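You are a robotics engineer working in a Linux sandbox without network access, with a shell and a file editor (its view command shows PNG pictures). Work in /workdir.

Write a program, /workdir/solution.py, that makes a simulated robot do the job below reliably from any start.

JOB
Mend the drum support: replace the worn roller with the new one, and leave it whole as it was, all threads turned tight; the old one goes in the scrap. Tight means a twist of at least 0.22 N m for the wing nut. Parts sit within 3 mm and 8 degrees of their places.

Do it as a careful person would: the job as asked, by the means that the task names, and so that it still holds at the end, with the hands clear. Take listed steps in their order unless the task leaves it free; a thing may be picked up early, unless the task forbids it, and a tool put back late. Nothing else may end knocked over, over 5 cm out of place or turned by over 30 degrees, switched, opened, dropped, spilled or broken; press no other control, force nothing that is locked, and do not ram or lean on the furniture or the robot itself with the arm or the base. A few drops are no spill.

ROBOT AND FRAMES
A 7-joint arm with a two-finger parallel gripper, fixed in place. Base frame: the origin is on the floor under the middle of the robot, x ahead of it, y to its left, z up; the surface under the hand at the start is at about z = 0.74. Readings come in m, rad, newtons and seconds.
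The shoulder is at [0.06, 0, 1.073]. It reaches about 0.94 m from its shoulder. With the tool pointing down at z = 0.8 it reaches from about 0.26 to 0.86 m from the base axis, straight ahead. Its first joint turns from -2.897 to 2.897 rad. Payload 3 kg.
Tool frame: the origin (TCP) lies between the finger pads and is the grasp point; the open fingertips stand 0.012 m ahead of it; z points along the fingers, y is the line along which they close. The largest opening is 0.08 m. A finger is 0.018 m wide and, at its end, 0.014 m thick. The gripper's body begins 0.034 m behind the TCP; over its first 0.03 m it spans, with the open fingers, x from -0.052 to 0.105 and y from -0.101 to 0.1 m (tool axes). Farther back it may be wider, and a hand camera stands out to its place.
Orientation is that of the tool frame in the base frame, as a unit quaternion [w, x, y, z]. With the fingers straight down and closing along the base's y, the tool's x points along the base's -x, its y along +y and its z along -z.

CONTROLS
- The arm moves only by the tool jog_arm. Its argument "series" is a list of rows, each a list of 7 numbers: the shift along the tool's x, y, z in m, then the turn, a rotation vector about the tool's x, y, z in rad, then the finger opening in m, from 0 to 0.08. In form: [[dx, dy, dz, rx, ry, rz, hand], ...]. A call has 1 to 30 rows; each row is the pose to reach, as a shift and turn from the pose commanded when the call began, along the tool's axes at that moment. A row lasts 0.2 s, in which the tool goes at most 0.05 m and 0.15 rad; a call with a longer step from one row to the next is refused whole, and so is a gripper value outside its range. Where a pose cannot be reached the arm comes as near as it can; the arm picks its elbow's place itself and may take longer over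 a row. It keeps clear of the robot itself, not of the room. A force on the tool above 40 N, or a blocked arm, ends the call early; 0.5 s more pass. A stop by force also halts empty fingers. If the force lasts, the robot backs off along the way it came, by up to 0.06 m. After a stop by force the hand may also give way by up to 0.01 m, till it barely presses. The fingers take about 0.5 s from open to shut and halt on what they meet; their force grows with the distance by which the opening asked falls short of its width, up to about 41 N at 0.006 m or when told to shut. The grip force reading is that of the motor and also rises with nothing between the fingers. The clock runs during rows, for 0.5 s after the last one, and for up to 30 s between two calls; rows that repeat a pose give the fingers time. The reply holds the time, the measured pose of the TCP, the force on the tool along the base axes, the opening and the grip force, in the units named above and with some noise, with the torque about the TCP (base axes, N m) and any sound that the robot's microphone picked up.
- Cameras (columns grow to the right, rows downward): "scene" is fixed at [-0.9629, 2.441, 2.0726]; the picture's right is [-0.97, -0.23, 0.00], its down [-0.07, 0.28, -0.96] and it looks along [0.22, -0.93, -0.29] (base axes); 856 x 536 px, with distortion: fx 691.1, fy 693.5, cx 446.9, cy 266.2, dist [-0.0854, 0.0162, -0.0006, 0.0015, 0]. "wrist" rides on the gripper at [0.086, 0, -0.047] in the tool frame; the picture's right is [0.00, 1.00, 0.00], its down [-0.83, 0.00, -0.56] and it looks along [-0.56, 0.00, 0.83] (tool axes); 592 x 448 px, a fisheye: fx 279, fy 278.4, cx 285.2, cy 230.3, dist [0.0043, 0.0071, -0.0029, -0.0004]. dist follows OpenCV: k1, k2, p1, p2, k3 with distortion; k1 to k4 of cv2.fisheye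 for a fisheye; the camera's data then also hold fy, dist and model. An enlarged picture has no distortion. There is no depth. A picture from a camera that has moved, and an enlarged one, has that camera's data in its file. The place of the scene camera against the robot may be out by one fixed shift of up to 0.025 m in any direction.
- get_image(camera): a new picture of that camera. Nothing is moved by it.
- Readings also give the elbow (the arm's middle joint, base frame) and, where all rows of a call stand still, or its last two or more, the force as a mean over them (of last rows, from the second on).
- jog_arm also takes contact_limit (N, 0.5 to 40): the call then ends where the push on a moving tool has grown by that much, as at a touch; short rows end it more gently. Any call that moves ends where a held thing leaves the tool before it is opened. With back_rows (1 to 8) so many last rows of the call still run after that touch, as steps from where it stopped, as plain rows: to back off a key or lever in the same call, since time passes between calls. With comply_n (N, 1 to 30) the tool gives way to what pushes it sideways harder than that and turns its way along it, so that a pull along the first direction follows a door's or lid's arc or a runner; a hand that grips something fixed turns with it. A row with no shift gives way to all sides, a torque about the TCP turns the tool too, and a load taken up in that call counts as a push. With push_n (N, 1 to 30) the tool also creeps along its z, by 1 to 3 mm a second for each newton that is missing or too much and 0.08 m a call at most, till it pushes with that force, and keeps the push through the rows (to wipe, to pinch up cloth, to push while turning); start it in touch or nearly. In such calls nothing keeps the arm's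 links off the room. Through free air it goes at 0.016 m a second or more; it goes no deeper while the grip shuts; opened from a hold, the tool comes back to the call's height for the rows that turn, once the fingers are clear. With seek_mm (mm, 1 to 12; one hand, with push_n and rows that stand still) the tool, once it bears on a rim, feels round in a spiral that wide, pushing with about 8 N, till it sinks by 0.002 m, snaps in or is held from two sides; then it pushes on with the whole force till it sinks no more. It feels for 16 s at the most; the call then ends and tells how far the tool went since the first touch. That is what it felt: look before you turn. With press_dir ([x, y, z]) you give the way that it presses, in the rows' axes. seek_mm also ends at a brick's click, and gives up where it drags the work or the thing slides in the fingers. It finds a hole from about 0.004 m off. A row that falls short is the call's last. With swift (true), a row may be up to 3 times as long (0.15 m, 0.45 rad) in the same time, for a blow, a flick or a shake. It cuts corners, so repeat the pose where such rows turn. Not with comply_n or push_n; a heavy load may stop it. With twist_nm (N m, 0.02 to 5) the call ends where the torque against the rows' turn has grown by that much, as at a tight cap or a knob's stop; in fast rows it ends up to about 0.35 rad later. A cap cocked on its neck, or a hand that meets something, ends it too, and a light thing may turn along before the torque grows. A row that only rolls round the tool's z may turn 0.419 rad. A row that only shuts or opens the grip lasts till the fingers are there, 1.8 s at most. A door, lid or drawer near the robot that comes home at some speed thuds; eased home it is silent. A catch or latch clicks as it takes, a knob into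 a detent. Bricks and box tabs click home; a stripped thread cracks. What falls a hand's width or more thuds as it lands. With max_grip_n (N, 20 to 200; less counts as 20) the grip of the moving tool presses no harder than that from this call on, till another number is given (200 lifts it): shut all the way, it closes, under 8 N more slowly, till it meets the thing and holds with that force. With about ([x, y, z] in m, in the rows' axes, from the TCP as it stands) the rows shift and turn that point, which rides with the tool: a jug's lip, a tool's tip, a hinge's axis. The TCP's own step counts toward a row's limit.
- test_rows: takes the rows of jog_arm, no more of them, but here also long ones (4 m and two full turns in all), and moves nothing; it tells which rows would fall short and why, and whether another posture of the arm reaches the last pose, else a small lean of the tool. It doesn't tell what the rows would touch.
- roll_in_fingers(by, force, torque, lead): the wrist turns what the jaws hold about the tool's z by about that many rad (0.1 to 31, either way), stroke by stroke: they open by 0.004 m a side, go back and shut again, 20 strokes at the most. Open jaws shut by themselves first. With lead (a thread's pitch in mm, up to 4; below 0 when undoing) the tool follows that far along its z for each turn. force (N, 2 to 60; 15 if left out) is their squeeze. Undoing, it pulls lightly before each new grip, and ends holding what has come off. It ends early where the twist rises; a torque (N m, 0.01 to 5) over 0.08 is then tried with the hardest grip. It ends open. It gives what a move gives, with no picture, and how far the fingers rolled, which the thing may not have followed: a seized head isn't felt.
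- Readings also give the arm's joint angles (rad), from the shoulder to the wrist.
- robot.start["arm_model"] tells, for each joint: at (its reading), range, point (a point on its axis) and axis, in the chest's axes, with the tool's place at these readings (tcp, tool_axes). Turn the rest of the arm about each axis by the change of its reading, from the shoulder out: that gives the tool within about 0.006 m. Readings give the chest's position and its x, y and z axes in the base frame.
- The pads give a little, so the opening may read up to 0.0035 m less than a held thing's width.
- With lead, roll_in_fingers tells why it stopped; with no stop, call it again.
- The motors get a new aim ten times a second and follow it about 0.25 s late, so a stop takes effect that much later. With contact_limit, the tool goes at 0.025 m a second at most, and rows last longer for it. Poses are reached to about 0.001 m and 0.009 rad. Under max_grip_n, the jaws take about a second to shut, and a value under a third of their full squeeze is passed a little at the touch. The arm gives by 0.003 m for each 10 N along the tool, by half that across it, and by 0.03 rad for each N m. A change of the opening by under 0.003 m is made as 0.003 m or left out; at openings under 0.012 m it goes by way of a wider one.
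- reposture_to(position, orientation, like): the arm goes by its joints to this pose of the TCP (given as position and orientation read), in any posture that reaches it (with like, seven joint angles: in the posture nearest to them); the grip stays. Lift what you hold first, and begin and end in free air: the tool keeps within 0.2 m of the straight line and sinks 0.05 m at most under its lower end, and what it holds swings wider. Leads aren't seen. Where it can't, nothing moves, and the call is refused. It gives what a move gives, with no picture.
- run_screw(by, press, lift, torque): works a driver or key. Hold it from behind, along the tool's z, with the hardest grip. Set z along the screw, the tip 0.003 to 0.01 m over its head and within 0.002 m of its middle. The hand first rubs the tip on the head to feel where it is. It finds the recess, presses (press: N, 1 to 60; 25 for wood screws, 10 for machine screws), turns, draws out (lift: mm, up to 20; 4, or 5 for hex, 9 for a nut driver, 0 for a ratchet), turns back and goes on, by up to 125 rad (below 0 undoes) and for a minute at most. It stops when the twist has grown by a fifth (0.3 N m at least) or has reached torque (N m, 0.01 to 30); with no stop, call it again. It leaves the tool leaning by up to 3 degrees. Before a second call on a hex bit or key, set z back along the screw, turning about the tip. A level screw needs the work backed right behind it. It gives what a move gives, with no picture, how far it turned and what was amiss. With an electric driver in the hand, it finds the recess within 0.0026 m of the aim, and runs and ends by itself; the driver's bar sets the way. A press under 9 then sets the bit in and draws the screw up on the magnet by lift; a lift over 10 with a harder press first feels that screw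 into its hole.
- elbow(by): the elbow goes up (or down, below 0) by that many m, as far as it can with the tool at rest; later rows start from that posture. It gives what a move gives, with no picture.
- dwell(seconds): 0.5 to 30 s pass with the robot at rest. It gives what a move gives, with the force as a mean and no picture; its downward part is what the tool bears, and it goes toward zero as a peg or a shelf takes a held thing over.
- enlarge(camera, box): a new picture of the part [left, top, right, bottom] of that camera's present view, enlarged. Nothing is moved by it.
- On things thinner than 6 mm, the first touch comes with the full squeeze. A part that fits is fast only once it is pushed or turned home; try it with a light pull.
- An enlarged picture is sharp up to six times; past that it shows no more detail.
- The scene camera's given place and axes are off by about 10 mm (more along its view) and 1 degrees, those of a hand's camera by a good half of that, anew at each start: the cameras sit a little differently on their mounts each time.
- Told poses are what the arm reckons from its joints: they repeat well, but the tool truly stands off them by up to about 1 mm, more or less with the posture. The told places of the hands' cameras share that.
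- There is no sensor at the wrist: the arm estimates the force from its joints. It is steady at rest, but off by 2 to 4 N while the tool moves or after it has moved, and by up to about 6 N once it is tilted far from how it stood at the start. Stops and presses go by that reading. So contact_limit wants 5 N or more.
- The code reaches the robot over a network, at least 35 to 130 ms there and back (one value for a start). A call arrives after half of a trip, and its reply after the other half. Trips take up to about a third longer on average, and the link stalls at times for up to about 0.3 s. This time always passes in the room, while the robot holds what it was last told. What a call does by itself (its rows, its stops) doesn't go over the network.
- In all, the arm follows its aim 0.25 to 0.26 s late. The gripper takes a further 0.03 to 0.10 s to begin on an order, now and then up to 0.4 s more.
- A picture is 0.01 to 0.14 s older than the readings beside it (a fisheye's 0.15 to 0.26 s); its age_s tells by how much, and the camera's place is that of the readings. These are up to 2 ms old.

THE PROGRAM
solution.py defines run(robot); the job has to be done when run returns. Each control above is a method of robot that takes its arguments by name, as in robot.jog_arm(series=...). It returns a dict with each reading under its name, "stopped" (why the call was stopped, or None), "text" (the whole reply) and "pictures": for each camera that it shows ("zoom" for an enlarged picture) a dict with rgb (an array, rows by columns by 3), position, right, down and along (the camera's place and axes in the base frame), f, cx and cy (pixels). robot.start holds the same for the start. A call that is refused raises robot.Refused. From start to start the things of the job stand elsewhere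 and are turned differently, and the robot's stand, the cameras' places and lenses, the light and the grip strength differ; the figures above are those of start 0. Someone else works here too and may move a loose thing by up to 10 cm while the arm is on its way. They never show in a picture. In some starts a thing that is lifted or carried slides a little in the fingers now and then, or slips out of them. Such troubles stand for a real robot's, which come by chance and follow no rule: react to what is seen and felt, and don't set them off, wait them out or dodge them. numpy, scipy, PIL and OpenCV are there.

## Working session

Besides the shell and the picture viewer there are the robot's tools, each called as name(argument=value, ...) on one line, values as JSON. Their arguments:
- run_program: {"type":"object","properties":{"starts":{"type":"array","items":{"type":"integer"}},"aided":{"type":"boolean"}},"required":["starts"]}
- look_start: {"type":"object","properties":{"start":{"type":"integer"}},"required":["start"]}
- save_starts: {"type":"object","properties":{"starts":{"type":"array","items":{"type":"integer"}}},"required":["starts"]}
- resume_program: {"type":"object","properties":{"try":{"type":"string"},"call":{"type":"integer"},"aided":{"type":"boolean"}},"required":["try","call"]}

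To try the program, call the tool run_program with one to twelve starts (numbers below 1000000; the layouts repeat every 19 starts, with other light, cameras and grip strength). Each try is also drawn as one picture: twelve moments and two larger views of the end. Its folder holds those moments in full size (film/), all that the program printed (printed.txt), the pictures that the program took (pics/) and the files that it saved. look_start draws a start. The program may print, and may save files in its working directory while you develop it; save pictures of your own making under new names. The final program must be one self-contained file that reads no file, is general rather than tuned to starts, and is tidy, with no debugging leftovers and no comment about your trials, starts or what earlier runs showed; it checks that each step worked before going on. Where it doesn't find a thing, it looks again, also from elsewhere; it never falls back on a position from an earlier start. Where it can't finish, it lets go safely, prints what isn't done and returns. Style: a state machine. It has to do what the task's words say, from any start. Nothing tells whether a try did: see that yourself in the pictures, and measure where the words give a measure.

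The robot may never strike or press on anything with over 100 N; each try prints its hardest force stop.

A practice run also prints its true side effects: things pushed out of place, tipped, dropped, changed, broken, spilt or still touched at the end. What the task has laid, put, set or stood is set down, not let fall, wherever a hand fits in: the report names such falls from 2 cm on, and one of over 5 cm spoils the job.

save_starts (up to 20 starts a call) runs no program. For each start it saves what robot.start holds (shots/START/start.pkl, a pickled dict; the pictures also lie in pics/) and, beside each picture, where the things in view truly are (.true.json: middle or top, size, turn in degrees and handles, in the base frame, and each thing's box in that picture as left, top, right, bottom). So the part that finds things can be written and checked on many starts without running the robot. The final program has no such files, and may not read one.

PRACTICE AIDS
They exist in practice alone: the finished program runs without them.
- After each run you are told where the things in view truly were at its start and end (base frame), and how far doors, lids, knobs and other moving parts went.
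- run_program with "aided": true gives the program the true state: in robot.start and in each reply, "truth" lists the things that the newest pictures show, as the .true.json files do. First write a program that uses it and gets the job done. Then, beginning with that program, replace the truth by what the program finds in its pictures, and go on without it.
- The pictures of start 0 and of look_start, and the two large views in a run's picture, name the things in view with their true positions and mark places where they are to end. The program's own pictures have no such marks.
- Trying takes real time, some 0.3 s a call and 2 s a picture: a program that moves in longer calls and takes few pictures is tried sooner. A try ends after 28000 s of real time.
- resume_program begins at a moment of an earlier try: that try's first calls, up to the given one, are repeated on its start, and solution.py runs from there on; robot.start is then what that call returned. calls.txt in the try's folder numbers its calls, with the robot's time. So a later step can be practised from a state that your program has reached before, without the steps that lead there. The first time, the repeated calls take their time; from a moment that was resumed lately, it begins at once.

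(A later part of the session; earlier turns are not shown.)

```bash
cd /workdir && cat src/1_geom.py src/2_things.py
```

```text
"""Replaces the worn roller of the drum support and puts it in the scrap tray.

The hand camera finds things by matching the edges of their known shapes. A state machine moves
one part at a time and looks at it again afterwards; a part that has been moved, has slipped or
has not gone home is found anew and handled again.
"""
import itertools
import math
import time
from dataclasses import dataclass
from enum import Enum, auto
from functools import lru_cache

import cv2
import numpy as np
from scipy.spatial import ConvexHull
from scipy.spatial.transform import Rotation

MM = 0.001
DEG = math.pi / 180
UP = np.array([0.0, 0.0, 1.0])
TABLE = 0.74


# ---------------------------------------------------------------- poses

def pose(position=(0, 0, 0), turn=(0, 0, 0)):
    """A 4 x 4 pose from a position and a rotation vector."""
    T = np.eye(4)
    T[:3, :3] = cv2.Rodrigues(np.array(turn, float))[0]
    T[:3, 3] = position
    return T


def flat(position, yaw):
    return pose(position, yaw * UP)


def spun(yaw):
    return pose(turn=yaw * UP)


def inv(T):
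    return np.linalg.inv(T)


def apply(T, points):
    return np.asarray(points) @ T[:3, :3].T + T[:3, 3]


def shifted(T, shift):
    return pose(shift) @ T


def turned(T, turn):
    """T turned about its own origin by a rotation vector in the base's axes."""
    return pose(T[:3, 3], turn) @ shifted(T, -T[:3, 3])


def at_height(T, z):
    return shifted(T, (z - T[2, 3]) * UP)


def rotvec(T):
    return Rotation.from_matrix(T[:3, :3]).as_rotvec()


def yaw_of(T):
    return math.atan2(T[1, 0], T[0, 0])


def tilt_of(T):
    return math.acos(np.clip(T[2, 2], -1, 1))


def wrap(angle, period=2 * math.pi):
    return (angle + period / 2) % period - period / 2


def unit(v):
    return v / np.maximum(np.linalg.norm(v, axis=-1, keepdims=True), 1e-12)


def apart(a, b):
    """The level distance between two points."""
    return math.hypot(a[0] - b[0], a[1] - b[1])


def swing(a, b):
    """The least rotation vector that takes the direction a to b."""
    axis = np.cross(a + [0, 1e-9, 0], b)
    return unit(axis) * math.atan2(np.linalg.norm(axis), a @ b)


def levelled(T):
    return turned(T, swing(T[:3, 2], UP))


# ---------------------------------------------------------------- shapes

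def box(x0, x1, y0, y1, z0, z1):
    return [(x, y, z) for x in (x0, x1) for y in (y0, y1) for z in (z0, z1)]


def circle(radius, z, x=0.0, y=0.0, sides=32):
    angles = np.arange(sides) * 2 * math.pi / sides
    return [(x + radius * math.cos(a), y + radius * math.sin(a), z) for a in angles]


def lathe(profile, x=0.0, y=0.0, sides=24):
    return [point for radius, z in profile for point in circle(radius, z, x, y, sides)]


class Shape:
    """Convex solids, and loops on their upper and lower faces, all given in mm.

    Kept are the solids' planes and points along all edges, with the faces that meet there.
    """

    def __init__(self, solids, upper=(), lower=(), spacing=1.0):
        self.corners = np.vstack(solids) * MM
        self.middle = (self.corners.min(0) + self.corners.max(0)) / 2
        self.radius = np.linalg.norm(self.corners - self.middle, axis=1).max()
        self.planes = []
        edges = []
        for points in solids:
            hull = ConvexHull(np.array(points) * MM)
            self.planes.append(np.unique(hull.equations.round(7), axis=0))
            normals = hull.equations[:, :3]
            for i, neighbours in enumerate(hull.neighbors):
                for k, j in enumerate(neighbours):
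                    if j > i and normals[i] @ normals[j] < 0.9999:
                        a, b = hull.points[np.delete(hull.simplices[i], k)]
                        edges.append((a, b, normals[i], normals[j], normals[i] @ normals[j] > 0.95))
        for loops, face in ((upper, UP), (lower, -UP)):
            for loop in loops:
                loop = np.array(loop) * MM
                edges += [(a, b, face, face, False) for a, b in zip(loop, np.roll(loop, 1, 0))]
        rows = []
        for a, b, face1, face2, smooth in edges:
            length = np.linalg.norm(b - a)
            n = max(1, round(length / (spacing * MM) + 0.01))
            rows += [(*(a + (b - a) * (k + 0.5) / n), *(b - a) / length, *face1, *face2, smooth) for k in range(n)]
        rows = np.array(rows)
        self.points, self.tangents, self.face1, self.face2 = np.split(rows[:, :12], 4, axis=1)
        self.smooth = rows[:, 12] > 0

    def hides(self, points, eye):
        """Which of the points lie behind this shape, seen from the eye (all in its own frame)."""
        behind = np.zeros(len(points), bool)
        near = np.linalg.norm(np.cross(unit(points - eye), self.middle - eye), axis=1) < self.radius
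        points = points[near]
        for planes in self.planes if len(points) else ():
            start = points @ planes[:, :3].T + planes[:, 3] + 0.15 * MM
            slope = (eye - points) @ planes[:, :3].T
            crossing = -start / np.where(abs(slope) < 1e-12, 1e-12, slope)
            enter = np.where(slope < 0, crossing, 0).max(1)
            leave = np.where(slope >= 0, crossing, 1).min(1)
            behind[near] |= enter < leave
        return behind

    def outline(self, eye):
        """Indices of the edge points that show from the eye."""
        sight = eye - self.points
        front1, front2 = (self.face1 * sight).sum(1) > 0, (self.face2 * sight).sum(1) > 0
        shown = np.flatnonzero(np.where(self.smooth, front1 != front2, front1 | front2))
        return shown[~self.hides(self.points[shown], eye)]

    def distance(self, points):
        """About how far the points lie outside the shape; below zero inside."""
        return np.min([(points @ p[:, :3].T + p[:, 3]).max(1) for p in self.planes], axis=0)


def clearance(bodies, others):
    """About the least distance between two lists of (shape, pose) pairs; below zero they overlap."""
    least = math.inf
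    for (a, A), (b, B) in itertools.product(bodies, others):
        if np.linalg.norm(apply(A, a.middle) - apply(B, b.middle)) < a.radius + b.radius + 0.03:
            least = min(least, a.distance(apply(inv(A) @ B, b.points[::3])).min(),
                        b.distance(apply(inv(B) @ A, a.points[::3])).min())
    return least


def hidden(points, eye, shapes):
    """Which of the points lie behind any of the (shape, pose) pairs."""
    behind = np.zeros(len(points), bool)
    for shape, T in shapes:
        back = inv(T)
        behind |= shape.hides(apply(back, points), apply(back, eye))
    return behind


def lowest(shape, T):
    return apply(T, shape.corners)[:, 2].min()


def highest(shape, T):
    return apply(T, shape.corners)[:, 2].max()


# ---------------------------------------------------------------- the things of the job

def holed(solids, circles, spacing=1.0):
    """A shape with circles (radius, lower z, upper z, x) on both of its faces."""
    return Shape(solids, [circle(r, top, x) for r, _, top, x in circles],
                 [circle(r, foot, x) for r, foot, _, x in circles], spacing)


WING = [(4.5, 5.9), (15, 11.4), (17.8, 14.4), (17.8, 22.9), (11.8, 22.9), (4.5, 12.7)]
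NUT = holed([lathe([(7.05, 0), (6.05, 12.7)])]
            + [[(x, side * y, z) for y, z in WING for x in (-1.7, 1.7)] for side in (-1, 1)],
            [(3.3, 0, 12.7, 0)])
BRACE = holed([box(-39, 39, -12.6, 12.6, 0, 2.3), box(-36, 36, 11, 13, 0, 9.4), box(-36, 36, -13, -11, 0, 9.4)],
              [(3.6, 0, 2.3, -25), (3.6, 0, 2.3, 25)])
CLIP = holed([[apply(spun(k * 120 * DEG), corner) for k in range(3) for corner in box(18.5, 18.5, -4.7, 4.7, 0, 7.6)]],
             [(6.3, 0, 7.6, 0)])
ROLLER = holed([lathe([(26.1, 2.7), (29.1, 5.8), (29.1, 18.2), (26.1, 21.3)], sides=48),
                lathe([(12.1, 0), (12.1, 24)], sides=32)],
               [(21.05, 2.7, 21.3, 0), (6.3, 0, 24, 0)])
POSTS = Shape([lathe([(6, 3.4), (6, 50)], 50), lathe([(3, 50), (3, 56.6), (1.8, 57.8)], 50),
               lathe([(6, 12), (6, 49), (5, 50)]), lathe([(3, 50), (3, 64.7), (2, 65.7)])])
PLATE = Shape([box(-50, 72, -150, 150, 0, 3.4), box(-51, -48.5, -150, 150, 0, 11), box(71, 73.5, -150, 150, 0, 11)],
              [[(-32.5, -35, 3.4), (7.5, -35, 3.4), (7.5, 35, 3.4), (-32.5, 35, 3.4)]]
              + [circle(4.5, 3.4, x, y, 12) for x in (-36, 59) for y in (-138.5, 138.5)], spacing=2.5)
TRAY = Shape([box(-64, 64, -64, 64, 0, 4)]
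             + [apply(spun(k * 90 * DEG), box(61, 64, -64, 64, 0, 28)) for k in range(4)], spacing=2.5)
TRAY_OUTLINE = Shape([[point for x in (-53, 53) for y in (-53, 53) for point in lathe([(11, 0), (11, 28)], x, y)]],
                     spacing=2)
CAMERA_BOX = Shape([box(30, 112, -22, 22, -100, -38)], spacing=4)

STATIONS = [pose((0, -0.08, 0)), pose((0, 0.08, 0))]
SEATS = {ROLLER: pose((0, 0, 0.012)), CLIP: pose((0, 0, 0.036)),
         BRACE: pose((0.025, 0, 0.05)), NUT: pose((0, 0, 0.053))}


@lru_cache(maxsize=None)
def hand(gap_mm):
    """The gripper's body and fingers in the tool frame."""
    inner = gap_mm / 2
    finger = [box(-9, 9, inner, inner + 14, -10, 12),
              box(-9, 9, inner + 3, inner + 14, -10, -10) + box(-10, 10, inner + 8, inner + 28, -34, -34)]
    fingers = [np.multiply(piece, (1, side, 1)) for piece in finger for side in (-1, 1)]
    return Shape(fingers + [box(-32, 32, -102, 102, -64, -34), box(-52, 40, -60, 60, -200, -60)], spacing=1.5)


def hand_at(tool, opening):
    return [(hand(round(opening / MM)), tool), (CAMERA_BOX, tool)]


FAIR_SHARE = 0.42
GOOD_SHARE = 0.55


def level(degrees):
    return spun(degrees * DEG)[:3, 0]


@dataclass(frozen=True)
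class Hold:
    """Where the fingertips meet on a part (mm), the direction they close in and its width there.

    A spare hold serves only to move the part to where it can be taken properly.
    """
    middle: tuple
    closing: tuple
    width: float
    spare: bool = False


@dataclass(eq=False)
class Thing:
    """A loose thing.

    rests are the ways it can lie flat: a turn from upright, and the yaw after which it looks the same.
    leans are further ones, against something else.
    warmth is the range of how much redder than green it looks.
    sure is the share of its edges that, once found, leaves no doubt.
    """
    name: str
    shape: Shape
    rests: list
    leans: list
    holds: list = ()
    warmth: tuple = (-1, 0.1)
    sure: float = GOOD_SHARE
    pose: np.ndarray = None
    seat: np.ndarray = None
    lost: bool = True
    fast: bool = True

    @property
    def alone(self):
        return [(TRAY_OUTLINE if self.shape is TRAY else self.shape, np.eye(4))]

    @property
    def middle(self):
        return apply(self.pose, self.shape.middle)

    def yaws(self, period):
        """Steps through a period, fine enough for a search."""
        return np.arange(0, period, min(0.18, 0.0045 / self.shape.radius))

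    def resting(self, place, levels, tumbled=False):
        """Every way it could lie at this place on each of these levels: flat, or also leaning on something."""
        poses = []
        for height, (turn, period) in itertools.product(levels, self.rests + (self.leans if tumbled else [])):
            T = pose(turn=np.multiply(turn, DEG))
            T = shifted(T, -apply(T, self.shape.middle) * (1, 1, 0) - lowest(self.shape, T) * UP)
            poses += [flat((*place[:2], height), yaw) @ T for yaw in self.yaws(period * DEG)]
        return poses

    def rough_holds(self):
        """Spare holds across the whole part as it lies, in every level direction."""
        for angle in range(0, 180, 15):
            closing = level(angle) @ self.pose[:3, :3]
            span = (self.shape.corners - self.shape.middle) @ closing
            if np.ptp(span) < 0.068:
                middle = self.shape.middle + closing * (span.min() + span.max()) / 2
                yield Hold(middle / MM, closing, np.ptp(span), spare=True)

    def seats(self):
        """The part's pose on the shaft, followed by the turned ones that look the same."""
        return [self.seat @ spun(turn * DEG) for turn in range(0, 360, max(15, self.rests[0][1]))]

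    def like(self, T, other):
        """Of the poses that look the same as T, the one turned least from the other."""
        period = self.rests[0][1] * DEG
        turn = yaw_of(inv(T) @ other)
        return T @ spun(turn - wrap(turn, period))


def leaning(tilts, axes):
    """Rests that are tilted by each of these angles about each of these level axes."""
    return [(tilt * level(axis), 360) for tilt in tilts for axis in axes]


def roller(name, warmth):
    return Thing(name, ROLLER, [((0, 0, 0), 1), ((90, 0, 0), 180)], leaning((12, 25, 45, 68), [0]),
                 [Hold((0, 0, 13), level(angle), 0.058) for angle in range(0, 180, 15)], warmth)


def clip():
    return Thing("clip", CLIP, [((0, 0, 0), 120), ((0, -90, 0), 180)], leaning((20, 40, 62), (0, 30, 60, 90)),
                 [Hold(2.6 * level(angle) + 3 * UP, level(angle), 0.032) for angle in (0, 120, 240)])


def brace():
    return Thing("brace", BRACE, [((0, 0, 0), 180), ((180, 0, 0), 180), ((90, 0, 0), 360)],
                 leaning((14, 30, 50, 165), (0, 45, 90, 135)),
                 [Hold((x, 0, 3), level(90), 0.026) for x in (0, -15, 15, -28, 28)])


def wing_nut():
    return Thing("wing nut", NUT, [((0, 0, 0), 180), ((0, 94, 0), 360)],
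                 leaning((25, 60, 95, 125, 155), (0, 30, 60, 90, 120, 150)) + leaning([180], [0]),
                 [Hold((0, 0, 6), level(0), 0.013), Hold((0, 0, 19), level(90), 0.0356, spare=True)])


def scrap_tray():
    return Thing("scrap tray", TRAY, [((0, 0, 0), 90)], [], warmth=(0.25, 1), sure=FAIR_SHARE)
```

```bash
cd /workdir && cat src/3_view.py src/4_arm.py
```

```text
# ---------------------------------------------------------------- pictures

class View:
    """A picture of the hand camera; error is the camera's true pose in its told one."""

    def __init__(self, picture, error):
        self.rgb = picture["rgb"]
        self.told = np.eye(4)
        self.told[:3] = np.column_stack([picture[k] for k in ("right", "down", "along", "position")])
        self.error = error
        self.fingers = []
        self.focal = np.array([picture["f"], picture.get("fy", picture["f"])])
        self.centre = np.array([picture["cx"], picture["cy"]])
        self.dist = picture["dist"] if picture.get("model") == "fisheye" else None
        self.smooth = cv2.GaussianBlur(np.sqrt(self.rgb.astype(np.float32) + 8), (0, 0), 0.9)
        steps = np.linalg.norm(np.diff(self.smooth[::4], axis=1), axis=2)
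        self.grain = max(0.012, float(np.percentile(steps[steps > 0], 40)))
        self.usable = np.zeros(self.rgb.shape[:2], np.uint8)
        self.usable[3:-4, 3:-4] = 1
        if self.dist is not None:
            pixels = np.dstack(np.indices(self.usable.shape)[::-1])
            self.usable[np.linalg.norm(pixels - self.centre, axis=2) > self.usable.shape[1] / 2.08] = 0

    @property
    def eye(self):
        return (self.told @ self.error)[:3, 3]

    def project(self, points):
        p = apply(inv(self.told @ self.error), points)
        if self.dist is None:
            return p[..., :2] / np.maximum(p[..., 2:], 1e-4) * self.focal + self.centre
        radius = np.linalg.norm(p[..., :2], axis=-1, keepdims=True) + 1e-12
        angle = np.arctan2(radius, p[..., 2:])
        bent = angle * (1 + sum(k * angle ** (2 * i + 2) for i, k in enumerate(self.dist)))
        return p[..., :2] * bent / radius * self.focal + self.centre

    def shows(self, pixels):
        columns, rows = np.moveaxis(pixels.clip(0, np.array(self.usable.shape[::-1]) - 1).round().astype(int), -1, 0)
        return self.usable[rows, columns] > 0

    def ignore(self, known):
        """Leaves out the edges that these known shapes account for."""
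        for shape, T in known:
            shown = self.edges(shape, T, known)
            ends = shape.points[shown, None] + shape.tangents[shown, None] * [[-MM], [MM]]
            width = round(2.2 * self.scale(apply(T, shape.middle)))
            cv2.polylines(self.usable, np.int32(self.project(apply(T, ends)).clip(-1e4, 1e4).round()), False, 0, width)

    def scale(self, point):
        """Pixels to the mm at this point."""
        return self.focal[0] * MM / np.linalg.norm(point - self.eye)

    def edges(self, shape, T, others):
        """Indices of the edge points of a shape at T that neither the fingers nor the others hide."""
        shown = shape.outline(apply(inv(T), self.eye))
        rest = [(other, where) for other, where in others + self.fingers if where is not T]
        return shown[~hidden(apply(T, shape.points[shown]), self.eye, rest)]


def sample(image, pixels):
    pixels = np.float32(pixels).clip(-1e4, 1e4)
    return cv2.remap(image, pixels[..., 0], pixels[..., 1], cv2.INTER_LINEAR, borderMode=cv2.BORDER_REPLICATE)


def grid(centre, axis):
    """Points of a level square round the centre, by x and y."""
    return np.stack(np.meshgrid(axis, axis, [0.0], indexing="ij"), -1)[:, :, 0] + centre


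def edge_maps(view, points, cell, count=12):
    """For each of count directions, how much more of an edge runs that way than others at the points."""
    pixels = view.project(points)
    along_x, along_y = np.gradient(sample(view.smooth, pixels), axis=(0, 1))
    slope = along_x + 1j * along_y
    faint = 3 * view.grain * min(1.5, view.scale(points.mean((0, 1))) * cell / MM)
    field = (slope ** 2).sum(2) / ((abs(slope) ** 2).sum(2) + faint ** 2) * view.shows(pixels)
    maps = np.float32([np.maximum(0, -(field * np.exp(-2j * math.pi * k / count)).real) ** 2 for k in range(count)])
    maps = np.array([cv2.GaussianBlur(m, (0, 0), 1.3) for m in maps])
    return np.pad(maps - maps.mean(0), ((0, 0), (1, 1), (1, 1)))


def search(view, group, starts, radius, cell, others=()):
    """Slides a group of (shape, pose) pairs about level from each start pose.

    Returns the poses at which its edges match those of the picture, the best first.
    """
    centre, eye = starts[0][:3, 3], view.eye
    half = radius + 1.5 * max(shape.radius for shape, _ in group) + 0.01
    maps = edge_maps(view, grid(centre, np.arange(-half, half, cell / 2)), cell / 2)
    shifts = np.arange(-round(radius / cell), round(radius / cell) + 1) * cell

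    def cast(points):
        stretch = (eye[2] - centre[2]) / (eye[2] - points[:, 2:])
        return eye[:2] + (points[:, :2] - eye[:2]) * stretch - centre[:2] + half, stretch

    peaks = []
    for start in starts:
        placed = [(shape, start @ T) for shape, T in group]
        shown = [(shape, T, view.edges(shape, T, placed + list(others))) for shape, T in placed]
        points = np.vstack([apply(T, shape.points[i]) for shape, T, i in shown])
        tangents = np.vstack([shape.tangents[i] @ T[:3, :3].T for shape, T, i in shown])
        if len(points) < 20:
            continue
        every = slice(None, None, max(1, len(points) // 120))
        spots, stretch = cast(points[every])
        way = cast(points[every] + tangents[every] * MM)[0] - spots
        bins = np.round(np.arctan2(way[:, 1], way[:, 0]) / math.pi * len(maps)).astype(int) % len(maps)
        rows, columns = (np.round((spots[:, [k]] + stretch * shifts) * 2 / cell + 1).astype(int)
                         .clip(0, maps.shape[1] - 1) for k in (0, 1))
        score = sum(maps[k][r][:, c] for k, r, c in zip(bins, rows, columns)) / len(bins)
        for i, j in np.argwhere((score == cv2.dilate(score, np.ones((9, 9)))) & (score > 0.5 * score.max())):
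            peaks.append((score[i, j], shifted(start, (shifts[i], shifts[j], 0))))
    return sorted(peaks, key=lambda peak: -peak[0])


def find_edges(view, pixels, normals, reach):
    """Offsets (px) and strengths of the picture's edges across each model edge, the best three."""
    steps = np.arange(-math.ceil(reach) - 2, math.ceil(reach) + 2.5, 0.5)
    lines = pixels[:, None] + normals[:, None] * steps[None, :, None]
    side = normals[:, None, ::-1] * [1.5, -1.5]
    before, on, after = (sample(view.smooth, lines + k * side) for k in (-1, 0, 1))
    profile = (before + on + after) / 3
    across = np.linalg.norm(profile[:, 2:] - profile[:, :-2], axis=2)
    along = np.linalg.norm(after - before, axis=2)[:, 2:-2] / 3
    left, middle, right = across[:, :-2], across[:, 1:-1], across[:, 2:]
    peak = (middle > left) & (middle >= right) & (middle > 2.2 * along) & (middle > 2.5 * view.grain)
    offsets = steps[2:-2] + 0.25 * (left - right) / np.minimum(left - 2 * middle + right, -1e-6) * peak
    strength = np.where(peak, middle / (middle + 6 * view.grain), 0)
    best = np.argsort(-strength * np.exp(-0.5 * (offsets / reach) ** 2), axis=1)[:, :3]
    return np.take_along_axis(offsets, best, 1), np.take_along_axis(strength, best, 1)


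def fit(views, layout, spread, others=(), reaches=(2.5, 1.5, 0.8, 0.5)):
    """Fits parameters so that the edges of shapes fall on those of the pictures.

    layout(x) gives the (shape, pose) pairs to fit, and may set the views' camera error. spread is
    what is expected of each parameter and reaches (mm) are the search widths of the rounds.
    Returns the parameters and, for each view, the share of the edges that were found.
    """
    spread = np.asarray(spread, float)
    x = np.zeros(len(spread))
    for reach in reaches:
        matches = []
        targets = layout(x)
        for (number, view), (slot, (shape, T)) in itertools.product(enumerate(views), enumerate(targets)):
            shown = view.edges(shape, T, targets + list(others))
            points, scale = apply(T, shape.points[shown]), view.scale(apply(T, shape.middle))
            pixels = view.project(points)
            ahead = view.project(points + shape.tangents[shown] @ T[:3, :3].T * 0.1 * MM) - pixels
            keep = view.shows(pixels) & (np.linalg.norm(ahead, axis=1) > 0.03 * scale)
            if keep.sum() > 15:
                normals = unit(ahead[keep])[:, ::-1] * [1, -1]
                offsets, strength = find_edges(view, pixels[keep], normals, max(2.0, reach * scale))
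                found = (pixels[keep] * normals).sum(1)[:, None] + offsets
                matches.append((view, slot, shape.points[shown[keep]], normals, found, strength,
                                np.full(len(found), scale), np.full(len(found), number)))
        if not matches:
            return x, np.zeros(len(views))

        def across(x):
            placed = layout(x)
            return np.concatenate([(view.project(apply(placed[slot][1], points)) * normals).sum(1)
                                   for view, slot, points, normals, *_ in matches])

        found, strength, scale, numbers = (np.concatenate([m[k] for m in matches]) for k in (4, 5, 6, 7))
        start, at, scale = x, across(x), scale[:, None]
        slope = np.column_stack([(across(x + 1e-3 * step) - at) * 1e3 for step in np.diag(spread)]) / scale
        for width in np.linspace(0.7, 0.35, 6) * reach:
            miss = (found - at[:, None]) / scale - (slope @ ((x - start) / spread))[:, None]
            pull = strength * np.exp(-0.5 * (miss / np.maximum(width, 0.6 / scale)) ** 2)
            pull = pull / np.maximum(pull.sum(1, keepdims=True), 1)
            weight, stiffness = pull.sum(1), 4 * width ** 2
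            normal = slope.T @ (slope * weight[:, None]) + stiffness * np.eye(len(x))
            x = x + spread * np.linalg.solve(normal, slope.T @ (pull * miss).sum(1) - stiffness * x / spread)
    hit = ((abs(miss) < np.maximum(0.35, 1.0 / scale)) & (strength > 0)).any(1)
    return x, np.bincount(numbers, hit, len(views)) / np.maximum(70, np.bincount(numbers, minlength=len(views)))


ROUGH = [8 * MM] * 3 + [4 * DEG] * 3
LOOSE = [3 * MM] * 3 + [6 * DEG] * 3
STANDING = [3 * MM, 3 * MM, 0.1 * MM, 0.1 * DEG, 0.1 * DEG, 6 * DEG]


def refine(views, group, T, spread, others=(), reaches=(2.5, 1.5, 0.8, 0.5)):
    """The pose near T at which a group fits the views, and the least share of its edges found."""
    def moved(x):
        return shifted(turned(T, x[3:]), x[:3])

    x, shares = fit(views, lambda x: [(shape, moved(x) @ where) for shape, where in group], spread, others, reaches)
    return moved(x), shares.min()


# ---------------------------------------------------------------- arm and camera

SHOULDER = np.array([0.06, 0.0, 1.073])
DOWN = pose(turn=(0, math.pi, 0))
FINGERTIPS = 0.012
WIDEST = 0.08
WRIST_RANGE = (-108 * DEG, 198 * DEG)
CLEAR_HEIGHT = TABLE + 0.11
STIFFNESS = 2100.0  # N/m, along the tool


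class Mishap(Exception):
    """A step has gone wrong; it is tried again after a new look."""


class GiveUp(Exception):
    """The job cannot be finished."""


def bearing(point):
    return math.atan2(point[1] - SHOULDER[1], point[0] - SHOULDER[0])


def tool_pose(position, heading, pitch=0.0):
    """Fingers down, with the camera behind them on this heading; a pitch above zero raises the camera."""
    return flat(position, heading) @ DOWN @ pose(turn=(0, pitch, 0))


def lean_and_heading(tool):
    """The tool's lean from straight down, and its heading counted within the wrist's range."""
    lean = swing(-UP, tool[:3, 2])
    middle = bearing(tool[:3, 3]) + 45 * DEG
    return lean, middle + wrap(yaw_of(pose(turn=-lean) @ tool @ DOWN) - middle)


def wrist_turn(tool):
    return lean_and_heading(tool)[1] - bearing(tool[:3, 3])


def reachable(tool):
    wrist = tool[:3, 3] - 0.21 * tool[:3, 2] - SHOULDER
    outward = tool[:2, 2] @ unit(wrist[:2])
    return (np.linalg.norm(wrist[:2]) > 0.24 and np.linalg.norm(wrist) < 0.79 and outward < 0.5
            and WRIST_RANGE[0] < wrist_turn(tool) < WRIST_RANGE[1])


class Arm:
    """Moves the tool to poses in the base frame, keeping track of the pose last commanded."""

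    def __init__(self, robot):
        self.robot = robot
        self.read(robot.start)
        self.aim = self.pose
        self.opening = WIDEST
        self.holding = False
        self.idle_force = self.force

    def read(self, reply):
        w, x, y, z = reply["orientation"]
        self.pose = pose(reply["position"], Rotation.from_quat([x, y, z, w]).as_rotvec())
        self.gap = reply["finger_gap"]
        self.force = np.array(reply["force"])
        self.twist = reply["wrist_torque"][2]
        self.text = reply["text"]

    @property
    def push(self):
        """How much harder the tool bears down than it did in free air."""
        return self.force[2] - self.idle_force[2]

    def jog(self, path, **options):
        """One call through these poses; tells whether it ran without a stop."""
        rows, turn = [], np.zeros(3)
        for T in path:
            step = inv(self.aim) @ T
            before, turn = turn, rotvec(step)
            if turn @ before < -4:
                turn = turn - 2 * math.pi * unit(turn)
            rows.append([float(value) for value in (*step[:3, 3], *turn, self.opening)])
        reply = self.robot.jog_arm(series=rows, **options)
        self.read(reply)
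        as_told = not (reply["stopped"] or "out of reach" in self.text or "push_n" in options)
        self.aim = path[-1] if as_told else self.pose
        if self.holding and self.gap < 0.004:
            self.holding = False
            raise Mishap("it has slipped out of the fingers")
        if reply["stopped"] and not options:
            raise Mishap("the arm has met something")
        return not reply["stopped"]

    def move(self, goal, step=0.04, turn_step=0.14, **options):
        """Straight to the goal; tells whether it got there without a stop."""
        (lean, heading), (last_lean, last_heading) = lean_and_heading(self.aim), lean_and_heading(goal)
        start, way = self.aim[:3, 3], goal[:3, 3] - self.aim[:3, 3]
        turn = np.linalg.norm(last_lean - lean) + abs(last_heading - heading)
        count = math.ceil(max(np.linalg.norm(way) / step, turn / turn_step) - 1e-3)
        path = [pose(start + way * share, lean + (last_lean - lean) * share)
                @ tool_pose((0, 0, 0), heading + (last_heading - heading) * share)
                for share in np.linspace(0, 1, count + 1)[1:]]
        return all(self.jog(path[k:k + 24], **options) for k in range(0, count, 24))

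    def travel(self, goal, height=CLEAR_HEIGHT):
        """Up, over at no less than this height, and down; slowly with something in the fingers."""
        step = 0.015 if self.holding else 0.04
        self.move(at_height(self.aim, max(height, self.aim[2, 3])), step)
        self.move(at_height(goal, max(height, goal[2, 3])), step)
        self.aim = self.pose if self.miss(self.aim) > 1 * MM else self.aim
        self.move(goal, step)

    def miss(self, goal):
        return np.linalg.norm(self.pose[:3, 3] - goal[:3, 3]) + 0.1 * np.linalg.norm(rotvec(inv(self.pose) @ goal))

    def settle(self, goal):
        """Goes to a near goal in free air and corrects what is left."""
        self.move(goal, step=0.01)
        if self.miss(goal) > 1.2 * MM:
            self.aim = self.pose
            self.move(goal, step=0.01)
        self.idle_force = self.force

    def lower(self, goal):
        """Gently to the goal, or till the tool touches something; tells how far above it that is."""
        for _ in range(4):
            before = self.pose[2, 3]
            if self.move(goal, step=1.6 * MM, contact_limit=6) or before - self.pose[2, 3] < 0.7 * MM:
                break
        return self.pose[2, 3] - goal[2, 3]

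    def press(self, newtons, **options):
        self.jog([self.aim] * 12, push_n=newtons, **options)

    def ease(self):
        """Takes the push off whatever the tool bears on."""
        for _ in range(3):
            if self.push < 4:
                break
            self.jog([shifted(self.aim, UP * min(0.012, (self.push - 1) / STIFFNESS))])
        self.aim = self.pose

    def set_fingers(self, opening):
        self.opening, self.holding = opening, False
        self.jog([self.aim])

    def roll(self, heading, turn_step=0.4, **options):
        """Turns the upright tool on the spot; tells whether it got there without a stop."""
        return self.move(tool_pose(self.aim[:3, 3], heading), turn_step=turn_step, **options)

    def comes_up(self):
        """Whether the gripped thing follows a light pull."""
        start, height = self.aim, self.pose[2, 3]
        self.move(shifted(start, 4 * MM * UP))
        if self.pose[2, 3] - height > 2.5 * MM:
            return True
        self.move(start)
        return False

    def resisting_twist(self):
        """The twist on the gripped thing: the reading, less that with the fingers open for a moment."""
        twists = []
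        for _ in range(4):
            self.jog([self.aim] * 2)
            twists.append(self.twist)
        self.set_fingers(self.gap + 0.01)
        idle = self.twist
        self.set_fingers(0)
        return np.mean(twists) - idle


class Camera:
    """The hand camera; error is its true pose in the told one, once that has been measured."""

    def __init__(self, arm):
        self.arm = arm
        self.error = np.eye(4)
        self.lens = View(arm.robot.start["pictures"]["wrist"], self.error)
        self.mount = inv(arm.pose) @ self.lens.told

    def take(self, target=None, radius=None):
        """A picture once the arm is at rest, enlarged round the target if a radius is given."""
        arm = self.arm
        time.sleep(0.5)
        if radius is None:
            reply = arm.robot.get_image(camera="wrist")
        else:
            self.lens.told, self.lens.error = arm.pose @ self.mount, self.error
            size = np.array(self.lens.rgb.shape[1::-1])
            middle = self.lens.project(target).clip(30, size - 30)
            half = max(50, radius / MM * self.lens.scale(target))
            corners = np.array([middle - half, middle + half]).clip(0, size)
            reply = arm.robot.enlarge(camera="wrist", box=[int(c) for c in corners.ravel()])
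        view = View(reply["pictures"]["wrist" if radius is None else "zoom"], self.error)
        arm.pose = view.told @ inv(self.mount)
        view.fingers = [(hand(round(arm.gap / MM)), arm.pose)]
        return view

    def stand(self, target, turn, height, back):
        """The tool pose with the camera this high over the target and this far before it, or as near as it gets."""
        tool = tool_pose(target + height * UP, bearing(target) + turn)
        tool = shifted(tool, back * tool[:3, 0] - tool[:3, :3] @ self.mount[:3, 3])
        tool = at_height(tool, max(tool[2, 3], CLEAR_HEIGHT))
        out, way = apart(tool[:3, 3], SHOULDER), flat((0, 0, 0), bearing(tool[:3, 3]))[:3, 0]
        farthest = math.sqrt(0.77 ** 2 - (tool[2, 3] + 0.21 - SHOULDER[2]) ** 2)
        return shifted(tool, way * (np.clip(out, 0.28, farthest) - out))


def covered(view, points, shapes):
    """Which points of a grid lie behind or just beside the shapes."""
    behind = hidden(points.reshape(-1, 3), view.eye, shapes).reshape(points.shape[:2])
    return cv2.dilate(np.uint8(behind), np.ones((5, 5))) > 0


def changes(before, after, centre, known):
    """(strength, place) of the spots in which two views from one place differ, apart from known shapes."""
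    points = grid(centre, np.arange(-0.5, 0.5, 0.002))
    pictures = [np.log(sample(view.smooth, view.project(points))) for view in (before, after)]
    details = [picture - cv2.GaussianBlur(picture, (0, 0), 5) for picture in pictures]
    around = np.ones((3, 3))
    change = sum(np.maximum(0, np.maximum(a - cv2.dilate(b, around), cv2.erode(b, around) - a))
                 for a, b in (details, details[::-1])).max(2)
    change *= after.shows(after.project(points)) & ~covered(after, points, known + before.fingers + after.fingers)
    change = cv2.GaussianBlur(change, (0, 0), 3)
    peaks = (change == cv2.dilate(change, np.ones((31, 31)))) & (change > 0.08)
    return list(zip(change[peaks], points[peaks]))


class TableMap:
    """How far each place is from anything on the table but the known things; below zero within it."""

    CELL = 0.004
    HALF = 0.5

    def __init__(self, view, plate, known):
        self.centre = plate[:3, 3]
        points = grid(self.centre, np.arange(-self.HALF, self.HALF, self.CELL))
        pixels = view.project(points)
        colour = cv2.GaussianBlur(sample(view.smooth, pixels), (0, 0), 1)
        colour /= colour.sum(2, keepdims=True)
        before_plate = (abs(apply(inv(plate), points)[..., :2] - (-0.11, 0)) < (0.05, 0.15)).all(2)
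        bare = np.linalg.norm(colour - np.median(colour[before_plate], 0), axis=2) < 0.01
        taken = ~(bare & view.shows(pixels) | covered(view, points, known))
        taken = cv2.morphologyEx(np.uint8(taken), cv2.MORPH_OPEN, np.ones((3, 3)))
        self.cells = self.CELL * (cv2.distanceTransform(1 - taken, cv2.DIST_L2, 5)
                                  - cv2.distanceTransform(taken, cv2.DIST_L2, 5))

    def room(self, points):
        index = np.round((points - self.centre + self.HALF) / self.CELL).astype(int).clip(0, len(self.cells) - 1)
        return self.cells[index[..., 0], index[..., 1]]

    def overlap(self, bodies):
        """How far the bodies may reach down into unknown things, which are taken to rise from their borders."""
        points = np.vstack([apply(T, shape.points[::3]) for shape, T in bodies])
        tops = np.interp(-self.room(points), (0, 0.015, 0.17), (0, 0.06, 0.3))
        return max(0.0, (TABLE + tops - points[:, 2]).max())
```

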